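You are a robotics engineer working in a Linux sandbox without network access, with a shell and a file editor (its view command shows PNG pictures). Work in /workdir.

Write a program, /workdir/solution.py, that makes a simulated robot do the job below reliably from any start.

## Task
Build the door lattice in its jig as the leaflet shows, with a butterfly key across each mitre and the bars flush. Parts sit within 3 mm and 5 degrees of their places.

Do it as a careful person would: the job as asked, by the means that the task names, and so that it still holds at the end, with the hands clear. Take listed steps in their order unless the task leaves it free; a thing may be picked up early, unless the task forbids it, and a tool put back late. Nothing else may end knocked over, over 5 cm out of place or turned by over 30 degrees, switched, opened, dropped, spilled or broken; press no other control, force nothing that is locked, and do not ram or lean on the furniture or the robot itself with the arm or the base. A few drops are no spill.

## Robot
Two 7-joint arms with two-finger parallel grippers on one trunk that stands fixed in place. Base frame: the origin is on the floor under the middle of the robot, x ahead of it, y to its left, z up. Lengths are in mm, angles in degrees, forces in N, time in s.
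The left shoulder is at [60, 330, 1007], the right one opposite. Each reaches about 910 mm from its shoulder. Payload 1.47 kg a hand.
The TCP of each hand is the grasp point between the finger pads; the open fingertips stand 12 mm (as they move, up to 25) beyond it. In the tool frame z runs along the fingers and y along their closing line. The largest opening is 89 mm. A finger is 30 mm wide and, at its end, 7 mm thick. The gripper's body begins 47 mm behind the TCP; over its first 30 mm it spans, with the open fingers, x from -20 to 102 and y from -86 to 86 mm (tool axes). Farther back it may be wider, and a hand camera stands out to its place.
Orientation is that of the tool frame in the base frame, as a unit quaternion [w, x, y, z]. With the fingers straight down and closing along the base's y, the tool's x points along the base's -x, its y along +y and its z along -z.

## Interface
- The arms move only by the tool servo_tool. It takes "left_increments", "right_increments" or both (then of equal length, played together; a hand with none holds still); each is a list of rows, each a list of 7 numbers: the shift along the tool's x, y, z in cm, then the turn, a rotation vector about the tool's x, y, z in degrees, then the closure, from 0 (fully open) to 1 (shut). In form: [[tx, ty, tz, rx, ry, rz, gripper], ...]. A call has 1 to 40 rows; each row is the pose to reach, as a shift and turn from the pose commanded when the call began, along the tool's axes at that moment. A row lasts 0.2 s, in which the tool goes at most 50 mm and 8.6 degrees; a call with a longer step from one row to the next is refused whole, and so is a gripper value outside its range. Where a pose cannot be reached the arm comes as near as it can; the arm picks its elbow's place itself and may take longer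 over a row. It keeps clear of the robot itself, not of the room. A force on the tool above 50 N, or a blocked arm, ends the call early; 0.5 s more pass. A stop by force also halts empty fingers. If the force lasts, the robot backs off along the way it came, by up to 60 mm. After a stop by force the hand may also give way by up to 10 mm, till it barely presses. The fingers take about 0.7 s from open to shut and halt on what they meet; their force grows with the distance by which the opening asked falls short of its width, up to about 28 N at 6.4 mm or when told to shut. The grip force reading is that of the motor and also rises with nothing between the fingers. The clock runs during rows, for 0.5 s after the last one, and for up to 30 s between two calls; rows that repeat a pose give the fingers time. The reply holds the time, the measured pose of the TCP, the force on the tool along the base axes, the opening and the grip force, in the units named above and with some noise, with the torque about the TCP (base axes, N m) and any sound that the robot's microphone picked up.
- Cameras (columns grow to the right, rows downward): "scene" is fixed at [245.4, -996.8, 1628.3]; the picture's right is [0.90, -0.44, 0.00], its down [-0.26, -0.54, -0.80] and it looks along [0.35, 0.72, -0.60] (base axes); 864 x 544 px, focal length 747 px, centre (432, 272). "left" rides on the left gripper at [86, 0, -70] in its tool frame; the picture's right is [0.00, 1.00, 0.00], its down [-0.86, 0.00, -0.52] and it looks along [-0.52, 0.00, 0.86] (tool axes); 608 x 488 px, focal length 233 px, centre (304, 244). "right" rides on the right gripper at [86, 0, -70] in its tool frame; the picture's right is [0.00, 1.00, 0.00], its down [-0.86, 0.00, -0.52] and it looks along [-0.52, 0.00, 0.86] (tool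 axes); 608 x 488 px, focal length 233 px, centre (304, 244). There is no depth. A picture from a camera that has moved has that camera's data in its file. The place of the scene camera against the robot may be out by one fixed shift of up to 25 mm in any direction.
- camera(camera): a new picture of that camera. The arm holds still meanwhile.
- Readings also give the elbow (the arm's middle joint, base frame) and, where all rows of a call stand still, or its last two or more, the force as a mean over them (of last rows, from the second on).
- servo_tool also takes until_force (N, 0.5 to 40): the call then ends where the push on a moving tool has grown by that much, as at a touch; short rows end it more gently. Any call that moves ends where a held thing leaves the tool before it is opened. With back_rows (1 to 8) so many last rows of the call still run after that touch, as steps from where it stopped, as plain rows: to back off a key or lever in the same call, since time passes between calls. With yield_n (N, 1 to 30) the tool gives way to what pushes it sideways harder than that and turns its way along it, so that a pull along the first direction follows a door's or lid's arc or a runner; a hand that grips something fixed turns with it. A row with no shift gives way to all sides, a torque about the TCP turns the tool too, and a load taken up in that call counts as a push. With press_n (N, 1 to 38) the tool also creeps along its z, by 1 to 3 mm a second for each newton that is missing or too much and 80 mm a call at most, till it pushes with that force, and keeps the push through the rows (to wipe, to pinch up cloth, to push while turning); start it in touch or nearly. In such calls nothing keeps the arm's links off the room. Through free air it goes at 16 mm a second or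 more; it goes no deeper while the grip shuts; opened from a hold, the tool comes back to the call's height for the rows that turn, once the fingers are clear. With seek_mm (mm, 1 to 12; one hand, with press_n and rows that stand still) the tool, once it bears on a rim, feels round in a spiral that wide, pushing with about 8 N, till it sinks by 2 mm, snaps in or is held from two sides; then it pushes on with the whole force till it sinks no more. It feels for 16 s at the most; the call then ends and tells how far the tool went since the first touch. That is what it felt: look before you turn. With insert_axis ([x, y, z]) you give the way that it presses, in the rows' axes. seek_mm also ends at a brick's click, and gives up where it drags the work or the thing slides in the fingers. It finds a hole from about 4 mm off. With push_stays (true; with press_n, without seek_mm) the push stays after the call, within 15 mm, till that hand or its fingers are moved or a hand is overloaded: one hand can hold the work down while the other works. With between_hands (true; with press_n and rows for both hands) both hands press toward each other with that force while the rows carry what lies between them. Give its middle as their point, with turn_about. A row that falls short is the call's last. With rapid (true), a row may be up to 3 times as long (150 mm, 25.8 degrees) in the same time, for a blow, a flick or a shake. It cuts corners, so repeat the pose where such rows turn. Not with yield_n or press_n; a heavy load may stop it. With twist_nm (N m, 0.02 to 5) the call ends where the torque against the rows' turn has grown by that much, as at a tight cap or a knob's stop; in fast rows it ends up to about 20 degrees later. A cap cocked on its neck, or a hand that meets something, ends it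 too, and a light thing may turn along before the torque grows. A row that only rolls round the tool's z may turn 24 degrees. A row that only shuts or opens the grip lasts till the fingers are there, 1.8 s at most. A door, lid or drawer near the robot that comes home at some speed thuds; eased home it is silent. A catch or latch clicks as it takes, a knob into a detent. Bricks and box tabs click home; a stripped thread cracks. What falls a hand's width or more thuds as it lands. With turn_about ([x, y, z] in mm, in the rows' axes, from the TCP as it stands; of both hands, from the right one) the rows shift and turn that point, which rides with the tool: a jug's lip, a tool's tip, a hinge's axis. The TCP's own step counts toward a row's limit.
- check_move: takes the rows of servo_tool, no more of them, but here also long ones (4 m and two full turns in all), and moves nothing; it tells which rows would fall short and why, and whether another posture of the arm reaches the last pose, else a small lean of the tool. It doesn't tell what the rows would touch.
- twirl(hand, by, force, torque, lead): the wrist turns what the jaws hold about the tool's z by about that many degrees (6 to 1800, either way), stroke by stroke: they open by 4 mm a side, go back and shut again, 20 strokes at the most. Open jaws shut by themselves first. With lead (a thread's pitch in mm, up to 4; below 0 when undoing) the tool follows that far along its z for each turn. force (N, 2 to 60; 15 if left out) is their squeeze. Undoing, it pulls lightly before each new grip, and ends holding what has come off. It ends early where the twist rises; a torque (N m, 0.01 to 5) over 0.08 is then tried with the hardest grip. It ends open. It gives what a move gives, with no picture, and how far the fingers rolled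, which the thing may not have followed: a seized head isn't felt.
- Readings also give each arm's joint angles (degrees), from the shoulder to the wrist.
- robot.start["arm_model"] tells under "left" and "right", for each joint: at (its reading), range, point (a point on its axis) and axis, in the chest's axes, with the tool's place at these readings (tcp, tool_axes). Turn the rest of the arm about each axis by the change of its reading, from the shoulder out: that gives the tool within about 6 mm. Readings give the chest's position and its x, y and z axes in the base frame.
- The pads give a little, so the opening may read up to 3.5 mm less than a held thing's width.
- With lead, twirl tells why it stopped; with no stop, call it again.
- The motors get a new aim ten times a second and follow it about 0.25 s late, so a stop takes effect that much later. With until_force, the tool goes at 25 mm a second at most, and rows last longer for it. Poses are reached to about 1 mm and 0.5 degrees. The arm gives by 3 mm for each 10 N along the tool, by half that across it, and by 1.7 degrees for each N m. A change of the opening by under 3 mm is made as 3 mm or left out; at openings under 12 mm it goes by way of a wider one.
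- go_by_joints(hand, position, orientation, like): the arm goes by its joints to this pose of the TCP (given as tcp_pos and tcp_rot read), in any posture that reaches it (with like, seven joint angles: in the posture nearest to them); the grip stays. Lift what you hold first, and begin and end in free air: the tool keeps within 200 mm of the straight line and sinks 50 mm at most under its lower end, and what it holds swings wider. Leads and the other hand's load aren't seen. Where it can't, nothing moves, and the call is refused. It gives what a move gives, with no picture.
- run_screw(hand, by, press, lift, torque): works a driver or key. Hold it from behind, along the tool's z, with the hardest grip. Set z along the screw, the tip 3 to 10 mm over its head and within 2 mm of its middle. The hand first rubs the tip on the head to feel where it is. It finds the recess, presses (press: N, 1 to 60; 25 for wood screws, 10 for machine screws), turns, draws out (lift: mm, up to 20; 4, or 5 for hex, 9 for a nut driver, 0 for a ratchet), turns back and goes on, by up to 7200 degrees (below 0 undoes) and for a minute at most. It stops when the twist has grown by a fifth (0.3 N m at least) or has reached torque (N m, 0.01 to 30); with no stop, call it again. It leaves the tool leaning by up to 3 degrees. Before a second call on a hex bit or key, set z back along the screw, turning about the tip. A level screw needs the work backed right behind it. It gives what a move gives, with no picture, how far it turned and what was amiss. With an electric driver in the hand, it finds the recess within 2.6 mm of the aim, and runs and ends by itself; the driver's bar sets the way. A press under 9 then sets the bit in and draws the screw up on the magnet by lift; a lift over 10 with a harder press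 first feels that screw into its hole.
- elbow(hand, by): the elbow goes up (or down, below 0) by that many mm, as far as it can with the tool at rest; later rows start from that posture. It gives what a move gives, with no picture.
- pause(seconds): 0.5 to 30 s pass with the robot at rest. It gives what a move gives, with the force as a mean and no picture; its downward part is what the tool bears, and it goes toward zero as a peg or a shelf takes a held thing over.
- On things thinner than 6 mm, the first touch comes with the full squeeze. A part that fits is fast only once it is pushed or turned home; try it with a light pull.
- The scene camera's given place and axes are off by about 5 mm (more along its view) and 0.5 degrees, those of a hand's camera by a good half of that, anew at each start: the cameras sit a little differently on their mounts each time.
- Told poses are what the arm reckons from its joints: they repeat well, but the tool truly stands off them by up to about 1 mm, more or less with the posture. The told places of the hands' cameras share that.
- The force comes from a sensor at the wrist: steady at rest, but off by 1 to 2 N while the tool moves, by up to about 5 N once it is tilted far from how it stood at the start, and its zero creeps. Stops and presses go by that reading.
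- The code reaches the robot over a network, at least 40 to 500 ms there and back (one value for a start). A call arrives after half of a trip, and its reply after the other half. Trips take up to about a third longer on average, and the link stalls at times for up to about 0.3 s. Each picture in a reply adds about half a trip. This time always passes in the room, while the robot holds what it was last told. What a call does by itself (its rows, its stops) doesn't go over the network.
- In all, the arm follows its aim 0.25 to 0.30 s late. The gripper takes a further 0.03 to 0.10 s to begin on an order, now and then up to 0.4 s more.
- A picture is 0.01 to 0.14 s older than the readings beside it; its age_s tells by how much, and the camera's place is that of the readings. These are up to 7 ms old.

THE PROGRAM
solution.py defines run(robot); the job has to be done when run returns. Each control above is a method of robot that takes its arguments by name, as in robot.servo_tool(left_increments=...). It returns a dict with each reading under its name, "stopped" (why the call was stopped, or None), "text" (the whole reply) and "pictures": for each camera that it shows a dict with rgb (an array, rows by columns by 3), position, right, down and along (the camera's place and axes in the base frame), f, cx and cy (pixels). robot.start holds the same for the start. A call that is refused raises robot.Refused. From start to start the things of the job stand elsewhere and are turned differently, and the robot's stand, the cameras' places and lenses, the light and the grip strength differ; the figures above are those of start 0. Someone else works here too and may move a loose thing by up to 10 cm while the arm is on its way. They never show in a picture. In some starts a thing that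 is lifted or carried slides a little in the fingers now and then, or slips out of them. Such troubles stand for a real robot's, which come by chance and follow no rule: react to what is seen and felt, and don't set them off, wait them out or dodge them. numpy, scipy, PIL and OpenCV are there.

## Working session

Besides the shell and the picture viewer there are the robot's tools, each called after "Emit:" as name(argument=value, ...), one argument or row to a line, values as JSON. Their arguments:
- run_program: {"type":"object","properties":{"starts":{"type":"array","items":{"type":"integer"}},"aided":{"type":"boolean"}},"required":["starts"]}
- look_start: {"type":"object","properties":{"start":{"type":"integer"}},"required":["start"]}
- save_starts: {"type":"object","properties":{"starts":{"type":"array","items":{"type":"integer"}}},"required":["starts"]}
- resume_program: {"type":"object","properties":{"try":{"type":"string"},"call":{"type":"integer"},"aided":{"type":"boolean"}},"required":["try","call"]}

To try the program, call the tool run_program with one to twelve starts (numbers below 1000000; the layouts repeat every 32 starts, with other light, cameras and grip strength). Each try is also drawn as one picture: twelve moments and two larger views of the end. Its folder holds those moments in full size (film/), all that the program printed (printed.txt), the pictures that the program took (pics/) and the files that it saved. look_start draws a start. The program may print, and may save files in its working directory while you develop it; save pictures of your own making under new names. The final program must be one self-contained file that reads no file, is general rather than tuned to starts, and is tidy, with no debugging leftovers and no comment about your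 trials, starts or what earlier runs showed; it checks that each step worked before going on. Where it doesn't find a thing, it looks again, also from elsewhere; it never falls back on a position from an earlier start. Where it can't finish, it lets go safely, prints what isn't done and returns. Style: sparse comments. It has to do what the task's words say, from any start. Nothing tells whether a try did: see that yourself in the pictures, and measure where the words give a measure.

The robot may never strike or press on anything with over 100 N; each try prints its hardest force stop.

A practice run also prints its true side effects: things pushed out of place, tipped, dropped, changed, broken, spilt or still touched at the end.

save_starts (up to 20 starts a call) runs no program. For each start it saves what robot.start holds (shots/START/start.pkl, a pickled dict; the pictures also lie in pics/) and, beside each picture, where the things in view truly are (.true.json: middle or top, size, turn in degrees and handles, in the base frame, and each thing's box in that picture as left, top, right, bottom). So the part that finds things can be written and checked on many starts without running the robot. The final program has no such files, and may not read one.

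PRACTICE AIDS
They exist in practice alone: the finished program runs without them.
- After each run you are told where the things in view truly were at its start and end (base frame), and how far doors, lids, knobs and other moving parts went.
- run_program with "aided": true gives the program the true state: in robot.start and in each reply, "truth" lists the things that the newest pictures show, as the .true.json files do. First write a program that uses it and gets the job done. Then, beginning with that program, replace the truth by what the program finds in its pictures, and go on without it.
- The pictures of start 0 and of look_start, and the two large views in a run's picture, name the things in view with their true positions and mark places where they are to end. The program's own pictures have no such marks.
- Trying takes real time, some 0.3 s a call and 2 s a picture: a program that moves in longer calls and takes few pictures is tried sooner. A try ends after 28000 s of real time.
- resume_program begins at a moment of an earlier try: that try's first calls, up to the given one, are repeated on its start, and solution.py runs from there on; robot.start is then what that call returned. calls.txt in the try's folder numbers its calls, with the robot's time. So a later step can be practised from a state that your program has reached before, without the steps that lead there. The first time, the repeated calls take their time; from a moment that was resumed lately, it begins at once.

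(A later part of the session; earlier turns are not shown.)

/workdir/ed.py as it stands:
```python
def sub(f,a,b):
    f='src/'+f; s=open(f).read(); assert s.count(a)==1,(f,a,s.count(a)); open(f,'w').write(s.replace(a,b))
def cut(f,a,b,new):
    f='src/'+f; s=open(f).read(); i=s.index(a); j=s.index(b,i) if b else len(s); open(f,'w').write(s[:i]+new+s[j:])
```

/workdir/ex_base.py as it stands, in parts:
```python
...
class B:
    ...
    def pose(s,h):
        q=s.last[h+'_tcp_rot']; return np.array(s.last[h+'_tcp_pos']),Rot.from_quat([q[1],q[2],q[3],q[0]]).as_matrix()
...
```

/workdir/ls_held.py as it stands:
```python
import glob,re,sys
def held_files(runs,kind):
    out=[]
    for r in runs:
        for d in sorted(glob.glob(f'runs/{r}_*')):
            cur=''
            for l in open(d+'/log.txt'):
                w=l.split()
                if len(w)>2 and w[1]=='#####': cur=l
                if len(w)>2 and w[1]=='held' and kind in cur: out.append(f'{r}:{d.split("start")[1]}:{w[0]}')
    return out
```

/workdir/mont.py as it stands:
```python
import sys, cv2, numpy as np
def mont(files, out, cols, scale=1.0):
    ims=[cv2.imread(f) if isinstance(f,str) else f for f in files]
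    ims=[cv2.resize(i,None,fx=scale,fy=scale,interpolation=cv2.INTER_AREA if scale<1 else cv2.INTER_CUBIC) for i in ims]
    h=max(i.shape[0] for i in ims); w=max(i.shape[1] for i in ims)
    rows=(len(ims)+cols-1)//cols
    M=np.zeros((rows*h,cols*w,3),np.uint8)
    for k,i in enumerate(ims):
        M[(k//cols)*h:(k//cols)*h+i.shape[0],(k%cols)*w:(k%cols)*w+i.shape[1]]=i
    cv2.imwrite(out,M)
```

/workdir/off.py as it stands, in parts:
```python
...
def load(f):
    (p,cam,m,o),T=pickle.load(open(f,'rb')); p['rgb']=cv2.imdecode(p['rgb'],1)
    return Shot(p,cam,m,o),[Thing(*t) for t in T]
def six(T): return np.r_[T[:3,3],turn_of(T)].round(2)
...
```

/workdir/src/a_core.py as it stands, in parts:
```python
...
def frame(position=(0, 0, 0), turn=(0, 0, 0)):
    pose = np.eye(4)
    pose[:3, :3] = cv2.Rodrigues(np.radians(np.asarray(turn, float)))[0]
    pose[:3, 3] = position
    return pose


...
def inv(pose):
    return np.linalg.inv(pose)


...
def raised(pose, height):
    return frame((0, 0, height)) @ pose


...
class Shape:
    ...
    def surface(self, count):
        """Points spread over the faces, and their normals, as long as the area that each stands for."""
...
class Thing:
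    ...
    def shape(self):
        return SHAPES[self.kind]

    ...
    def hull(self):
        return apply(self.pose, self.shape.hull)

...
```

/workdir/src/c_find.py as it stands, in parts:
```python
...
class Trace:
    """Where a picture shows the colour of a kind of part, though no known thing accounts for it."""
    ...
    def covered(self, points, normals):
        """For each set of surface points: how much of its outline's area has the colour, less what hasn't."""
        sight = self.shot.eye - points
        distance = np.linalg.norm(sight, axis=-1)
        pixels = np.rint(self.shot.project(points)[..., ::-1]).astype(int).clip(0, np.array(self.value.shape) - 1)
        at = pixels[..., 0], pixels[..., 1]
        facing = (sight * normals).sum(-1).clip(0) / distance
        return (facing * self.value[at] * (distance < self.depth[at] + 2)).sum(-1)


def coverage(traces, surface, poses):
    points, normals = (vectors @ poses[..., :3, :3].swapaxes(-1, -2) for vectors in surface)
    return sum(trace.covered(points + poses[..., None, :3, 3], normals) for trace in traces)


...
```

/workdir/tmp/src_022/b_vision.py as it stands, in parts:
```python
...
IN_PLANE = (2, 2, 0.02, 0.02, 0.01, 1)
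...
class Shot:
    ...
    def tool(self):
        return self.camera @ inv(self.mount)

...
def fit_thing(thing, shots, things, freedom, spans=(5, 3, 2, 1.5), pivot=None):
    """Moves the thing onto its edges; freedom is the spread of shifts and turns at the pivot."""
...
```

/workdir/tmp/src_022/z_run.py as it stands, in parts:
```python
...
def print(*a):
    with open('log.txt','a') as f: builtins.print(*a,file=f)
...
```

View /workdir/tmp/a.png

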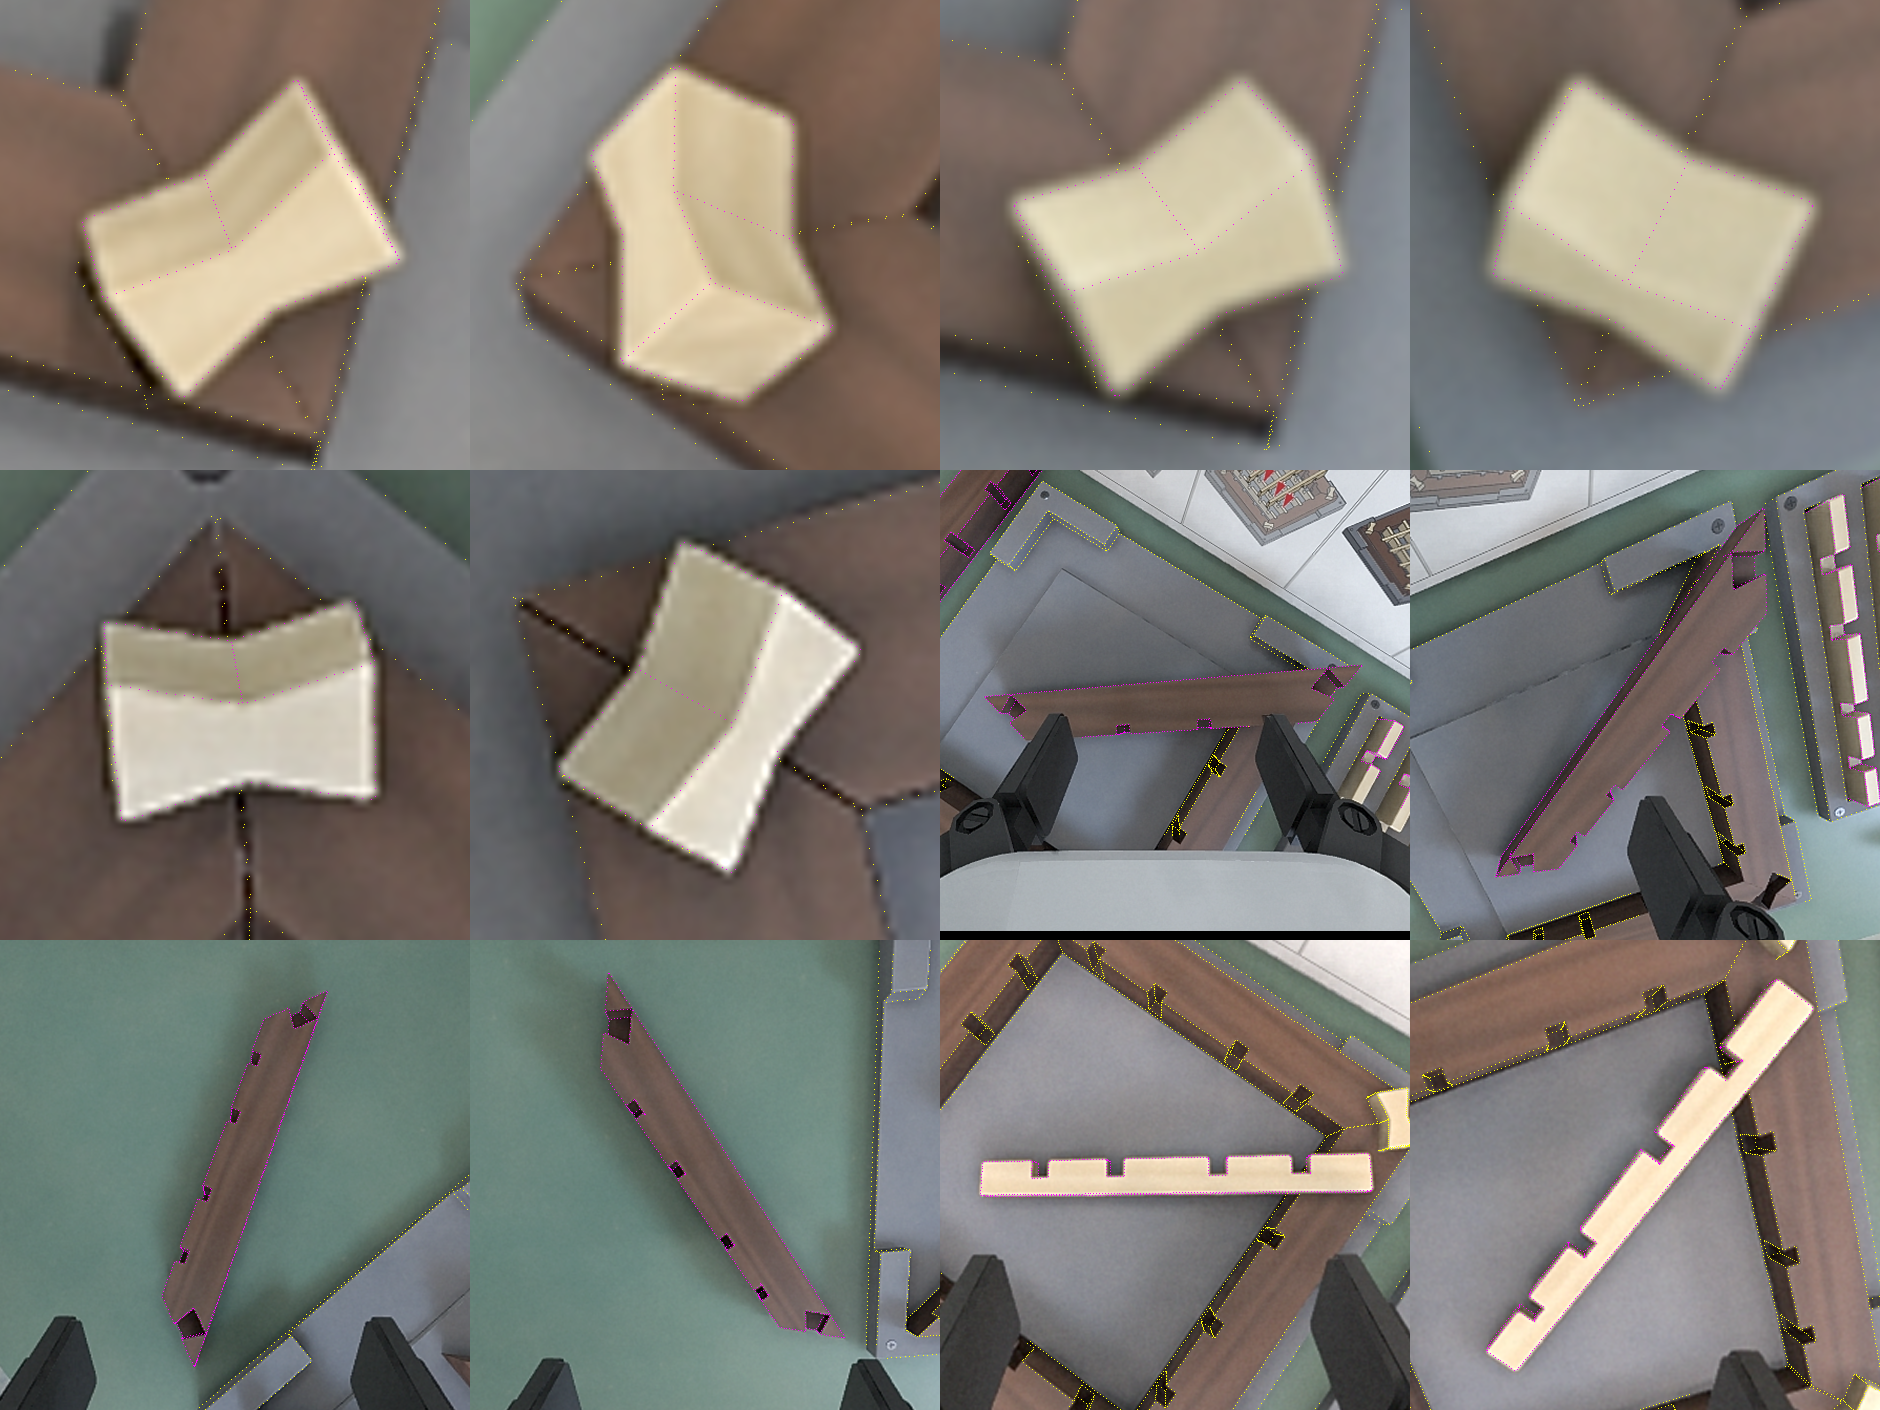

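```bash
cd /workdir && cat > t10.py <<'E'
from off import *
from ls_held import *
L=held_files(['020','022'],'key'); part_=int(sys.argv[1]); R={}
for a in L[part_::2]:
    r,n,c=a.split(':')
    s,T=load(f'runs/{r}_start{n}/s{int(c):04d}.pkl')
    t=min([t for t in T if not t.settled],key=lambda t:np.linalg.norm(t.pose[:3,3]-s.tool[:3,3])); O=[o for o in T if o is not t]
    tr=[Trace(s,'key',[o for o in O if o.pale])]; surf=t.shape.surface(3000)
    pivot=s.tool.copy(); pivot[:3,3]=t.hull.mean(0); H=[]
    def consider(sunk,turn,*m):
        seen=Thing('key',raised(pivot@frame(turn=turn)@inv(pivot)@t.pose,-sunk)); sh=fit_thing(seen,[s],O,*m)
        H.append((sh,coverage(tr,surf,seen.pose),six(inv(pivot)@seen.pose@inv(t.pose)@pivot)))
    consider(0,(0,0,0),IN_PLANE,(2,1.5,1.5)); consider(0,(0,0,0),IN_PLANE)
    for sunk in (2.5,5,8): consider(sunk,(0,0,0),(0.5, 0.5, 4, 0.02, 0.01, 1))
    for sunk,roll in itertools.product((0,3.5,7),range(-40,41,10)): consider(sunk,(0,roll,0),(4,1,2,3,8,3),(7,5,3,2,1.5),pivot)
    R[a]=(s.opening,H)
pickle.dump(R,open(f'tmp/held{part_}.pkl','wb'))
E
export OMP_NUM_THREADS=1; time (python t10.py 0 & python t10.py 1; wait)
cat > t11.py <<'E'
import pickle,numpy as np
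np.set_printoptions(precision=1,suppress=True,linewidth=170)
R={**pickle.load(open('tmp/held0.pkl','rb')),**pickle.load(open('tmp/held1.pkl','rb'))}
G=[]
for a,(o,H) in sorted(R.items()):
    sc=lambda h:.5*h[0]+h[1]/200
    u=max(H[:2],key=sc); b=max(H[2:],key=sc); g=sc(b)-sc(u); G.append((o,g))
    if g>.13: print(a,round(o),f'{u[0]:.2f} {u[1]:.0f} | {b[0]:.2f} {b[1]:.0f} g={g:.2f}',b[2])
G=np.array(G); print(len(G),np.percentile(G[G[:,0]>20,1]*100,[25,50,75,85,90]),np.percentile(G[G[:,0]<20,1]*100,[25,50,75,85,90]))
E
python t11.py
```

```text
020:0:256 16 0.92 263 | 0.89 298 g=0.16 [-3.8  0.2  4.8  0.1 18.2 -0.3]
020:0:277 16 0.91 147 | 0.88 179 g=0.15 [ -2.7   0.4   2.8   0.8 -42.9  -0.2]
020:0:281 16 0.67 259 | 0.93 287 g=0.28 [-4.8  0.3  5.2 -1.3 -0.2  3.6]
020:0:283 16 0.86 260 | 0.92 319 g=0.33 [-4.8 -1.   6.  -0.6 11.   5.6]
020:0:289 16 0.64 226 | 0.82 287 g=0.39 [-4.2 -1.1  5.3 -1.7 14.8  7.1]
020:0:295 16 0.82 207 | 0.86 280 g=0.38 [-4.9 -1.5  6.1 -2.5 13.4  7.5]
020:0:301 16 0.45 192 | 0.81 275 g=0.59 [-4.7 -1.8  5.8 -2.9 15.3  8.8]
020:0:307 16 0.24 195 | 0.82 268 g=0.65 [-4.  -1.6  5.2 -3.2 14.9  8.6]
020:0:341 28 0.98 347 | 0.96 388 g=0.20 [-5.2  0.2  5.7 -0.1  3.7 -0.5]
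020:0:343 28 0.98 339 | 1.00 371 g=0.17 [-5.3 -0.   5.5  0.2  1.7  0.5]
020:0:367 28 0.95 304 | 0.96 347 g=0.22 [-5.4 -0.1  5.6  0.2  0.7  0.5]
020:0:370 28 0.77 308 | 0.80 346 g=0.21 [-4.7 -0.2  4.9  0.   4.8 -0.5]
020:0:372 28 0.98 310 | 1.00 341 g=0.16 [-4.6 -0.   4.8 -0.1  1.5 -0.6]
020:0:378 28 0.91 319 | 1.00 352 g=0.21 [-5.2  0.   5.5 -0.1  2.5 -0.1]
020:0:384 28 0.98 249 | 0.95 294 g=0.21 [-6.9  0.2  5.2 -0.2 -9.2  0.3]
020:0:390 28 0.91 320 | 0.98 354 g=0.21 [-4.9  0.1  5.4 -0.2  3.3 -0.2]
020:0:396 28 0.95 246 | 0.96 291 g=0.22 [-6.9 -0.   5.2  0.1 -8.8 -0. ]
020:0:405 28 0.79 259 | 0.96 293 g=0.25 [-5.3 -0.1  5.7 -0.1  2.   1. ]
020:0:431 28 0.93 296 | 1.00 339 g=0.25 [-5.4  0.1  5.6 -0.2  2.6  0.9]
020:0:433 28 0.72 345 | 0.98 385 g=0.33 [-5.6 -0.4  5.6  0.3  5.  -0.3]
020:0:435 28 0.93 381 | 0.81 427 g=0.17 [-5.4 -0.6  5.7 -0.5  1.3  1.1]
020:0:443 28 0.93 378 | 0.96 407 g=0.16 [-2.7 -0.1  2.6  0.4 -0.4  0.2]
020:0:449 28 0.91 381 | 0.87 424 g=0.20 [-5.2 -0.2  5.3  0.1  1.2  0.6]
020:13:223 28 1.00 351 | 1.00 389 g=0.19 [-5.3  0.1  5.7  0.1  0.6  0.4]
020:13:226 28 0.80 353 | 0.80 388 g=0.18 [-4.9 -0.   5.5 -0.3  1.6  0.5]
020:13:228 28 0.91 348 | 0.93 385 g=0.20 [-4.8  0.1  5.2  0.3  1.8  0.5]
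020:13:253 28 1.00 154 | 1.00 184 g=0.15 [-4.9  0.1  5.5  0.2  1.9  0.3]
020:13:274 28 0.86 345 | 0.93 381 g=0.22 [-5.   0.2  5.3 -0.   1.   0.1]
020:13:277 28 0.95 329 | 0.96 364 g=0.17 [-5.2  0.1  5.7  0.1  1.6  0.3]
020:13:279 28 0.98 324 | 0.98 358 g=0.17 [-5.1  0.1  5.6  0.2  1.3  0.1]
020:13:299 28 0.86 326 | 0.96 369 g=0.26 [-5.3  0.2  5.6  0.3  0.8  0.3]
020:13:301 28 0.91 349 | 0.80 387 g=0.14 [-5.2  0.1  5.6  0.1  0.8  0. ]
020:13:303 28 0.90 342 | 0.91 384 g=0.22 [-5.2  0.1  5.6  0.   1.5  0.4]
020:15:194 28 0.98 344 | 0.98 381 g=0.18 [-5.3  0.1  5.5 -0.1  0.9 -0.2]
020:15:196 28 1.00 348 | 1.00 385 g=0.19 [-5.3  0.1  5.5 -0.1  1.  -0.1]
020:15:217 28 0.83 324 | 0.89 359 g=0.20 [-5.1 -0.4  5.4 -0.3  1.7  0.9]
020:15:219 28 1.00 328 | 0.96 360 g=0.14 [-5.  -0.   5.1  0.1  0.9  0.6]
020:15:241 28 0.93 338 | 0.95 379 g=0.22 [-5.4 -0.1  5.9 -0.2  2.3  0.2]
020:15:243 28 1.00 367 | 1.00 412 g=0.22 [-5.5  0.1  5.8 -0.   1.1  0.2]
020:15:245 28 0.78 366 | 0.95 411 g=0.31 [-5.6  0.2  5.9  0.1  3.5  0.3]
020:15:269 28 0.85 389 | 0.89 433 g=0.24 [-5.5 -0.2  5.6  0.2  4.7  0. ]
020:15:271 28 0.74 328 | 0.89 347 g=0.17 [-3.  -0.1  3.  -0.1 -1.8 -0.2]
020:15:273 28 0.90 369 | 0.91 419 g=0.25 [-5.5 -0.   5.5  0.  -0.6  0. ]
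020:1:471 28 0.80 324 | 0.87 357 g=0.20 [-4.6 -0.   5.   0.   4.4  0.1]
020:1:477 28 1.00 302 | 0.96 408 g=0.51 [-3.   0.1  5.6 -0.  16.9  0.1]
020:1:483 28 0.91 298 | 0.96 408 g=0.57 [-2.7  0.1  5.7  0.1 17.6  0.1]
020:1:516 28 0.51 217 | 0.96 341 g=0.85 [-7.5 -0.5  4.7 -0.2 -1.3  0.2]
020:1:518 28 0.16 228 | 0.96 342 g=0.97 [-6.1 -0.3  3.9 -0.3  4.  -0.1]
020:1:549 16 0.73 265 | 0.73 293 g=0.14 [-4.3 -0.   5.5  0.5  3.3 -0.6]
020:1:557 16 0.00 103 | 0.78 153 g=0.64 [ -4.8   0.1   5.2   0.1 -47.9  -0.1]
020:1:565 16 1.00 192 | 1.00 231 g=0.19 [-5.2 -0.   5.2  0.1 -3.8 -0.5]
020:1:571 16 1.00 201 | 0.95 235 g=0.15 [-5.2  0.2  4.5 -0.   6.2 -0. ]
020:1:577 16 0.90 174 | 0.95 197 g=0.14 [-2.3 -0.1  1.7 -0.4 -5.8  0.1]
020:1:587 16 0.67 126 | 0.95 173 g=0.38 [ -5.    0.1   5.   -0.3 -47.5   0.8]
020:1:617 28 0.93 251 | 1.00 286 g=0.21 [-5.4  0.1  4.5  1.  -7.   0.1]
020:1:646 28 0.83 318 | 1.00 348 g=0.23 [-5.7  0.   5.5  0.   5.   0.3]
020:1:650 28 0.93 291 | 0.93 326 g=0.18 [-5.3 -0.1  5.6  0.4  1.6  0.4]
020:1:671 28 0.88 308 | 0.96 356 g=0.28 [-5.2  0.5  5.7 -0.2  4.   0.5]
020:1:674 28 0.98 320 | 1.00 380 g=0.31 [-4.8  0.1  5.7 -0.   4.6  0.4]
020:1:676 28 1.00 346 | 1.00 391 g=0.22 [-4.7  0.1  5.5  0.1  4.1  0.2]
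020:6:350 28 1.00 371 | 1.00 401 g=0.15 [-5.3  0.1  5.2  0.   0.3  0. ]
020:6:353 28 1.00 369 | 0.96 405 g=0.16 [-5.1  0.2  5.3  0.1  1.9  0.4]
020:6:355 28 0.93 369 | 0.89 402 g=0.15 [-5.1  0.1  5.1  0.1  1.4  0.7]
020:6:374 28 1.00 373 | 1.00 400 g=0.13 [-5.6  0.1  5.5  0.1  0.1 -0.1]
020:6:376 28 0.91 369 | 0.96 400 g=0.18 [-4.6  0.2  4.8  0.   2.5  0.2]
022:0:225 16 0.86 170 | 1.00 188 g=0.16 [-3.7  0.4  5.6 -0.2  9.6 -0.6]
022:0:257 16 0.92 281 | 0.82 320 g=0.15 [-4.1  0.5  4.8  0.3 18.8 -0.8]
022:0:280 16 0.57 280 | 0.95 306 g=0.32 [-2.8 -2.   3.9  0.8  0.2 -4.3]
022:0:331 28 0.93 342 | 0.98 378 g=0.20 [-5.1 -0.1  5.8  0.4  1.1  0.4]
022:0:333 28 0.98 344 | 0.96 378 g=0.16 [-5.6 -0.   5.7  0.1  1.1  0.5]
022:0:335 28 0.84 330 | 0.87 371 g=0.22 [-5.5  0.1  5.6  0.2  0.8  0.7]
022:0:378 28 1.00 223 | 1.00 258 g=0.17 [-4.6 -0.1  5.3 -0.5 -0.3  0.4]
022:10:194 28 0.93 339 | 0.98 368 g=0.17 [-5.   0.1  5.4 -0.  -0.7  0.1]
022:10:197 28 0.88 372 | 0.87 401 g=0.14 [-5.1  0.1  5.  -0.   0.5  0.1]
022:10:199 28 0.81 362 | 0.78 408 g=0.21 [-5.7  0.   5.7  0.   4.2  0. ]
022:10:218 28 0.80 154 | 1.00 177 g=0.22 [-5.  -0.3  5.6 -0.5  3.3 -0.1]
022:10:221 28 0.82 228 | 0.98 258 g=0.23 [-4.7  0.5  5.5 -0.1  2.2  0.1]
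022:10:223 28 1.00 242 | 1.00 269 g=0.13 [-5.1  0.1  5.3  0.2  1.7  0.4]
022:10:267 28 0.74 359 | 0.89 408 g=0.32 [-5.  -0.3  5.8 -0.4  3.7  0.4]
022:10:269 28 0.84 351 | 0.93 392 g=0.25 [-4.8  0.3  5.6  0.1  4.5  0. ]
022:10:271 28 0.75 362 | 0.84 404 g=0.26 [-5.1  0.6  5.6 -0.5  4.6  0.5]
022:14:205 28 0.90 314 | 0.98 337 g=0.16 [-4.3  0.   5.9  0.3  0.8  0. ]
022:14:208 28 1.00 306 | 0.98 341 g=0.17 [-4.6 -0.1  5.3  0.9  3.2  0.1]
022:14:210 28 1.00 309 | 1.00 341 g=0.16 [-4.2  0.2  4.7  0.1  2.  -0.4]
022:14:227 28 1.00 351 | 0.96 383 g=0.14 [-5.9  0.1  5.7  0.3 -0.2 -0. ]
022:14:232 28 1.00 302 | 1.00 334 g=0.16 [-5.3 -0.3  5.6  0.   1.4  0.5]
022:14:251 28 0.86 344 | 0.84 375 g=0.15 [-4.5 -0.1  5.7  0.2 -0.2 -0.1]
022:14:254 28 1.00 321 | 1.00 349 g=0.14 [-4.8  0.2  5.4  0.3  1.5  0.3]
022:14:256 28 0.90 311 | 1.00 342 g=0.20 [-5.2  0.   5.6  0.1  1.   0.5]
022:14:273 28 1.00 248 | 1.00 280 g=0.16 [-3.7  0.2  5.5 -0.   1.1  0.1]
022:14:276 28 0.95 349 | 0.95 380 g=0.16 [-5.  -0.1  5.7 -0.2  0.7  0.2]
022:14:278 28 0.84 347 | 0.95 383 g=0.23 [-5.3 -0.   5.7 -0.2  1.7  0. ]
022:16:249 16 0.67 -29 | 0.67 6 g=0.17 [ -0.2   0.1   0.2  -0.5 -30.6  -0.2]
022:16:296 28 0.88 382 | 0.77 423 g=0.15 [-4.9  0.2  5.8 -0.4 -0.1  0.9]
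022:16:298 28 0.62 357 | 1.00 425 g=0.53 [-5.8  0.1  6.1  0.4  5.2 -0.3]
022:16:300 28 1.00 354 | 1.00 402 g=0.24 [-3.2  0.2  3.   0.1 -2.8  0.1]
022:18:241 28 0.95 296 | 1.00 325 g=0.17 [-4.9  0.3  5.5  0.3  1.3  0.1]
022:18:244 28 0.95 312 | 0.98 341 g=0.15 [-4.2  0.   4.8  0.2  2.   0.3]
022:18:265 28 1.00 299 | 1.00 329 g=0.15 [-5.1  0.3  5.4  0.2  1.6 -0.1]
022:18:268 28 0.74 357 | 0.74 388 g=0.15 [-4.7  0.2  5.6  0.2  2.  -0.1]
022:18:270 28 0.81 354 | 0.91 389 g=0.23 [-5.6 -0.   5.4 -0.2  4.2 -0. ]
022:1:194 28 0.74 321 | 0.89 354 g=0.24 [-5.   0.1  5.5 -0.2  4.5  0.1]
022:1:216 16 0.68 69 | 1.00 77 g=0.20 [-2.3 -0.8  2.5  0.3  1.4 -1.3]
022:1:219 16 0.91 225 | 0.74 277 g=0.17 [-2.4 -0.2  5.1 -0.7 18.9  0.2]
022:1:244 28 0.93 305 | 1.00 359 g=0.30 [-5.8 -0.   5.7  0.3  3.7 -0.1]
022:1:250 28 0.84 189 | 0.83 217 g=0.14 [-5.4 -0.1  5.6  0.2  1.8  0.3]
022:1:269 28 0.84 337 | 0.91 383 g=0.27 [-5.1 -0.1  5.6 -0.   4.8  0.2]
022:1:272 28 0.81 283 | 0.96 331 g=0.32 [-5.   0.6  5.4 -0.2  5.1  0.9]
022:1:274 28 1.00 319 | 1.00 367 g=0.24 [-4.9  0.7  5.4 -0.3  4.6  1.3]
022:22:208 28 1.00 348 | 1.00 387 g=0.20 [-5.5  0.4  5.7  0.1  0.7  0.4]
022:22:254 28 0.84 219 | 0.89 242 g=0.14 [-4.5  0.2  5.3  0.4  2.7 -0.2]
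022:22:256 28 1.00 234 | 0.95 271 g=0.16 [-4.8 -0.1  5.4  0.1  2.8  0.6]
022:22:274 28 0.91 361 | 0.98 394 g=0.20 [-4.5  0.1  5.9 -0.5  0.6  0.9]
022:22:277 28 0.93 355 | 1.00 390 g=0.21 [-5.2  0.1  5.7  0.1  1.8 -0. ]
022:22:279 28 0.86 354 | 0.85 384 g=0.14 [-4.9  0.2  5.2  0.2  2.2 -0. ]
022:22:298 28 0.75 363 | 0.83 404 g=0.24 [-5.1 -0.1  6.  -0.2  3.2  0.1]
022:22:301 28 0.84 353 | 0.91 393 g=0.24 [-5.3 -0.1  5.8  0.2  1.4 -0.3]
022:22:303 28 0.98 350 | 0.91 390 g=0.17 [-5.4 -0.   5.6 -0.1  1.6 -0.1]
022:24:215 16 0.70 178 | 0.83 217 g=0.26 [ -4.5  -0.1   5.1   0.1 -46.5  -0.4]
022:24:248 16 0.88 68 | 1.00 86 g=0.15 [ -1.7  -0.1   2.6  -0.1 -51.3   0.1]
022:24:272 28 0.98 96 | 1.00 142 g=0.24 [ -3.7  -0.1   6.3  -0.  -30.    0. ]
022:24:274 28 0.77 53 | 1.00 85 g=0.27 [ -3.6  -0.1   6.3   0.  -30.1  -0.1]
022:24:291 28 0.83 194 | 0.96 214 g=0.16 [-4.8  0.1  5.7  0.1 -0.  -0.1]
022:2:191 28 1.00 330 | 0.98 376 g=0.22 [-5.1 -0.1  5.7  0.1  1.5 -0.2]
022:2:194 28 0.96 323 | 0.98 374 g=0.26 [-3.9 -0.   6.  -0.1 -2.4  0. ]
022:2:196 28 0.91 316 | 0.96 372 g=0.31 [-5.8 -0.1  5.5  0.2 -1.8  0.2]
022:2:202 28 0.93 361 | 0.94 401 g=0.20 [-5.3 -0.1  5.6  0.4  3.3  0.6]
022:2:210 28 0.98 362 | 0.96 403 g=0.19 [-5.2  0.1  5.7 -0.2  3.6 -0.2]
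022:2:231 28 1.00 264 | 1.00 301 g=0.18 [-4.8  0.   5.4  0.3  1.5 -0.6]
022:2:234 28 0.86 351 | 0.89 396 g=0.24 [-5.2 -0.4  5.7 -0.4  1.4  0.7]
022:2:236 28 0.98 360 | 1.00 393 g=0.18 [-4.4 -0.1  4.6  0.2  1.5  0.6]
022:2:256 28 1.00 353 | 1.00 396 g=0.22 [-4.6 -0.1  5.3  0.1  1.   0.1]
022:2:259 28 0.93 359 | 0.96 397 g=0.20 [-5.3  0.   5.6  0.3  0.8  0.4]
022:2:261 28 0.91 353 | 0.98 393 g=0.24 [-5.4  0.1  5.5  0.3  0.7  0.5]
022:2:282 28 0.93 332 | 0.91 387 g=0.26 [-4.6 -0.1  5.8  0.2 -0.3 -0.1]
022:2:285 28 0.91 364 | 0.89 405 g=0.20 [-5.2  0.1  5.3 -0.1  1.8  0. ]
022:2:287 28 0.84 359 | 0.93 399 g=0.25 [-5.3  0.4  5.5 -0.1  4.8  0.8]
022:4:192 16 1.00 126 | 0.95 162 g=0.15 [ -3.2  -0.3   4.7  -0.1 -47.5   0.6]
022:4:247 28 0.81 263 | 1.00 277 g=0.17 [-4.2 -0.   4.6  0.1  0.  -0.1]
022:4:253 28 1.00 286 | 0.91 452 g=0.79 [-0.3 -0.2  1.9 -1.9 37.   0.2]
022:4:255 28 1.00 287 | 1.00 463 g=0.88 [-1.7  0.6  6.  -1.3 35.   0.9]
022:4:334 16 0.40 241 | 1.00 242 g=0.31 [ 0.  -0.2 -0.8  1.2  7.8 -0.4]
022:4:352 16 0.64 283 | 0.59 314 g=0.13 [-2.4 -0.2  6.3 -0.7 19.9  0.1]
022:4:360 16 1.00 53 | 0.50 145 g=0.21 [ -1.6  -0.1   6.7   0.  -29.8   0. ]
022:6:264 28 0.91 368 | 0.96 402 g=0.19 [-4.2 -0.1  6.   0.1 -0.5 -0.1]
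022:6:267 28 0.91 369 | 0.98 408 g=0.23 [-5.5  0.6  5.6  0.1  2.4  0. ]
022:6:269 28 0.88 368 | 0.89 406 g=0.20 [-5.4 -0.1  5.5  0.2  2.3  0.2]
022:6:289 28 0.95 367 | 0.96 397 g=0.15 [-5.5  0.1  5.6  0.2  1.7 -0.3]
022:6:291 28 0.82 370 | 0.89 405 g=0.21 [-5.3  0.1  5.2 -0.2  2.7  0.9]
022:8:186 28 1.00 276 | 1.00 320 g=0.22 [-4.8  0.1  5.7  0.1  1.6  0.2]
022:8:211 28 0.95 260 | 0.96 289 g=0.15 [-3.5 -0.1  4.5 -0.2  3.8  0.5]
022:8:220 28 0.77 219 | 1.00 256 g=0.29 [ -5.7   0.2   5.1  -0.4 -10.1   0.5]
022:8:222 28 1.00 215 | 1.00 246 g=0.16 [-2.3  0.3  2.7  0.1 -9.9  0.1]
022:8:241 28 0.44 371 | 0.96 414 g=0.47 [-5.4  0.   6.2  0.1  4.2 -0.2]
022:8:245 28 0.60 249 | 0.98 358 g=0.73 [-3.5  0.2  4.8 -0.3 15.6 -0. ]
022:8:247 28 0.96 256 | 0.98 380 g=0.63 [ 0.4 -0.1  3.  -0.5 21.6 -0.1]
022:8:311 28 1.00 343 | 1.00 375 g=0.16 [-5.1  0.1  5.8  0.   0.6  0.6]
022:8:315 28 1.00 322 | 0.69 391 g=0.19 [ -3.6  -0.3   5.1   0.4 -60.8   0.1]
022:8:317 28 0.95 327 | 0.56 411 g=0.22 [-0.7  0.2  5.9  0.  21.   0.6]
022:8:325 28 0.50 362 | 0.65 425 g=0.39 [-5.3  0.2  2.3 -0.4 33.5  0.1]
022:8:333 28 0.47 362 | 0.72 410 g=0.37 [-1.8  0.2 -0.6  0.3 27.8  0.1]
022:8:341 28 0.65 184 | 0.88 298 g=0.68 [-7.6 -0.   5.2  0.  -9.7 -0. ]
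022:8:349 28 0.63 183 | 1.00 299 g=0.77 [-6.8  0.1  5.3 -0.8 -9.3  0.9]
022:8:360 28 0.88 174 | 0.44 398 g=0.90 [-5.7 -0.2 -1.1 -0.4 38.2  0.2]
022:8:394 28 0.95 309 | 0.96 354 g=0.22 [-5.8  0.1  5.7 -0.1  1.8 -0. ]
022:8:396 28 0.95 317 | 1.00 354 g=0.21 [-5.2  0.1  5.7  0.3  2.5 -0.2]
022:8:398 28 0.82 287 | 0.87 313 g=0.16 [-5.   0.1  5.4  0.3  3.3  0.2]
022:8:429 28 0.80 409 | 1.00 426 g=0.19 [-1.7 -0.1  2.2  0.4 37.8 -0.2]
022:8:431 28 0.79 409 | 0.86 448 g=0.23 [ -1.6   0.    2.5   0.2 -23.3  -0.2]
257 [15.  19.5 23.5 26.6 31.6] [ 4.2  8.  14.6 19.7 29.5]
real	0m36.864s
user	1m12.128s
sys	0m0.850s
```

```bash
cd /workdir && python - <<'E'
from ed import *
sub('c_find.py','facing = (sight * normals).sum(-1).clip(0) / distance\n','facing = (sight * normals).sum(-1).clip(0) * self.shot.focal ** 2 / distance ** 3\n')
E
export OMP_NUM_THREADS=1; (python t10.py 0 & python t10.py 1; wait)
cat > t11.py <<'E'
import pickle,numpy as np
np.set_printoptions(precision=0,suppress=True,linewidth=170)
R={**pickle.load(open('tmp/held0.pkl','rb')),**pickle.load(open('tmp/held1.pkl','rb'))}
G=[]
for a,(o,H) in sorted(R.items()):
    sc=lambda h:h[0]+h[1]/400-.012*np.linalg.norm(h[2][:3])-.004*np.linalg.norm(h[2][3:])
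    u=max(H[:2],key=sc); b=max(H[2:],key=sc); g=sc(b)-sc(u); G.append((o,g))
    if g>.16: print(a,round(o),f'{u[0]:.2f} {u[1]:.0f} | {b[0]:.2f} {b[1]:.0f} g={g:.2f}',*b[2].round().astype(int))
G=np.array(G); print(len(G),np.percentile(G[G[:,0]>20,1]*100,[25,50,75,85,90]),np.percentile(G[G[:,0]<20,1]*100,[25,50,75,85,90]))
E
python t11.py | tail -50
```

```text
020:0:281 16 0.67 903 | 0.88 929 g=0.22 -3 0 3 -1 0 3
020:0:289 16 0.64 737 | 0.86 838 g=0.40 0 -1 0 -2 12 7
020:0:295 16 0.82 674 | 0.86 808 g=0.22 -5 -2 6 -2 15 8
020:0:301 16 0.45 623 | 0.85 782 g=0.71 -1 -2 1 -4 11 9
020:0:307 16 0.24 598 | 0.82 739 g=0.78 -4 -2 5 -3 15 9
020:0:433 28 0.72 1115 | 0.95 1110 g=0.20 0 0 0 0 4 -1
020:15:271 28 0.74 1080 | 0.92 1081 g=0.16 0 0 0 0 -2 -1
020:1:477 28 1.00 878 | 0.93 1106 g=0.41 2 0 0 0 17 0
020:1:483 28 0.91 866 | 0.93 1103 g=0.52 2 0 0 0 18 0
020:1:516 28 0.51 704 | 1.00 949 g=1.03 -5 0 2 0 -1 0
020:1:518 28 0.16 737 | 0.96 961 g=1.31 -3 0 0 0 4 0
020:1:557 16 0.00 391 | 1.00 423 g=1.06 1 0 -1 1 -1 0
020:1:587 16 0.67 431 | 1.00 434 g=0.29 -1 0 1 -1 9 0
022:0:280 16 0.57 969 | 0.96 1015 g=0.48 1 -2 0 0 1 -5
022:0:288 16 0.75 886 | 0.95 917 g=0.26 1 0 -1 0 2 -2
022:10:221 28 0.82 737 | 0.98 764 g=0.19 -2 1 2 1 2 0
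022:16:298 28 0.62 1189 | 0.98 1255 g=0.47 -3 0 3 0 5 0
022:18:187 16 0.87 541 | 1.00 564 g=0.16 0 0 0 0 -6 0
022:18:190 16 0.79 412 | 1.00 405 g=0.16 1 0 0 0 6 0
022:1:216 16 0.68 229 | 1.00 243 g=0.32 -2 -1 3 0 1 -1
022:1:272 28 0.81 851 | 0.98 885 g=0.23 0 1 0 0 5 1
022:24:272 28 0.98 271 | 1.00 398 g=0.18 -1 0 3 0 -30 0
022:24:274 28 0.77 139 | 1.00 231 g=0.32 1 0 0 0 -31 0
022:4:253 28 1.00 771 | 0.93 1173 g=0.80 2 0 0 -2 37 0
022:4:255 28 1.00 773 | 1.00 1187 g=0.84 4 1 1 -1 37 1
022:4:334 16 0.40 782 | 1.00 797 g=0.61 0 0 -1 1 8 0
022:4:352 16 0.64 865 | 1.00 821 g=0.21 -2 0 0 0 -6 0
022:6:246 16 0.83 212 | 1.00 232 g=0.18 -1 0 2 1 3 0
022:8:220 28 0.77 732 | 1.00 773 g=0.29 -1 0 0 0 -10 1
022:8:241 28 0.44 1248 | 0.98 1227 g=0.39 -5 0 5 0 5 0
022:8:245 28 0.60 841 | 0.98 1123 g=1.02 1 0 0 0 15 0
022:8:247 28 0.96 790 | 0.98 1124 g=0.74 3 0 1 0 21 0
022:8:325 28 0.50 1055 | 0.70 1143 g=0.27 -3 0 0 0 32 0
022:8:333 28 0.47 1055 | 0.72 1164 g=0.40 -2 0 -1 0 28 0
022:8:341 28 0.65 577 | 0.91 802 g=0.76 -2 0 0 0 -9 0
022:8:349 28 0.63 576 | 1.00 819 g=0.94 -1 0 0 -1 -9 1
022:8:360 28 0.88 554 | 0.55 1074 g=0.82 -5 0 -1 -1 21 1
022:8:431 28 0.79 1392 | 0.91 1417 g=0.17 0 0 0 0 -4 0
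257 [ 1.  3.  9. 14. 22.] [ 0.  4. 13. 17. 24.]
```

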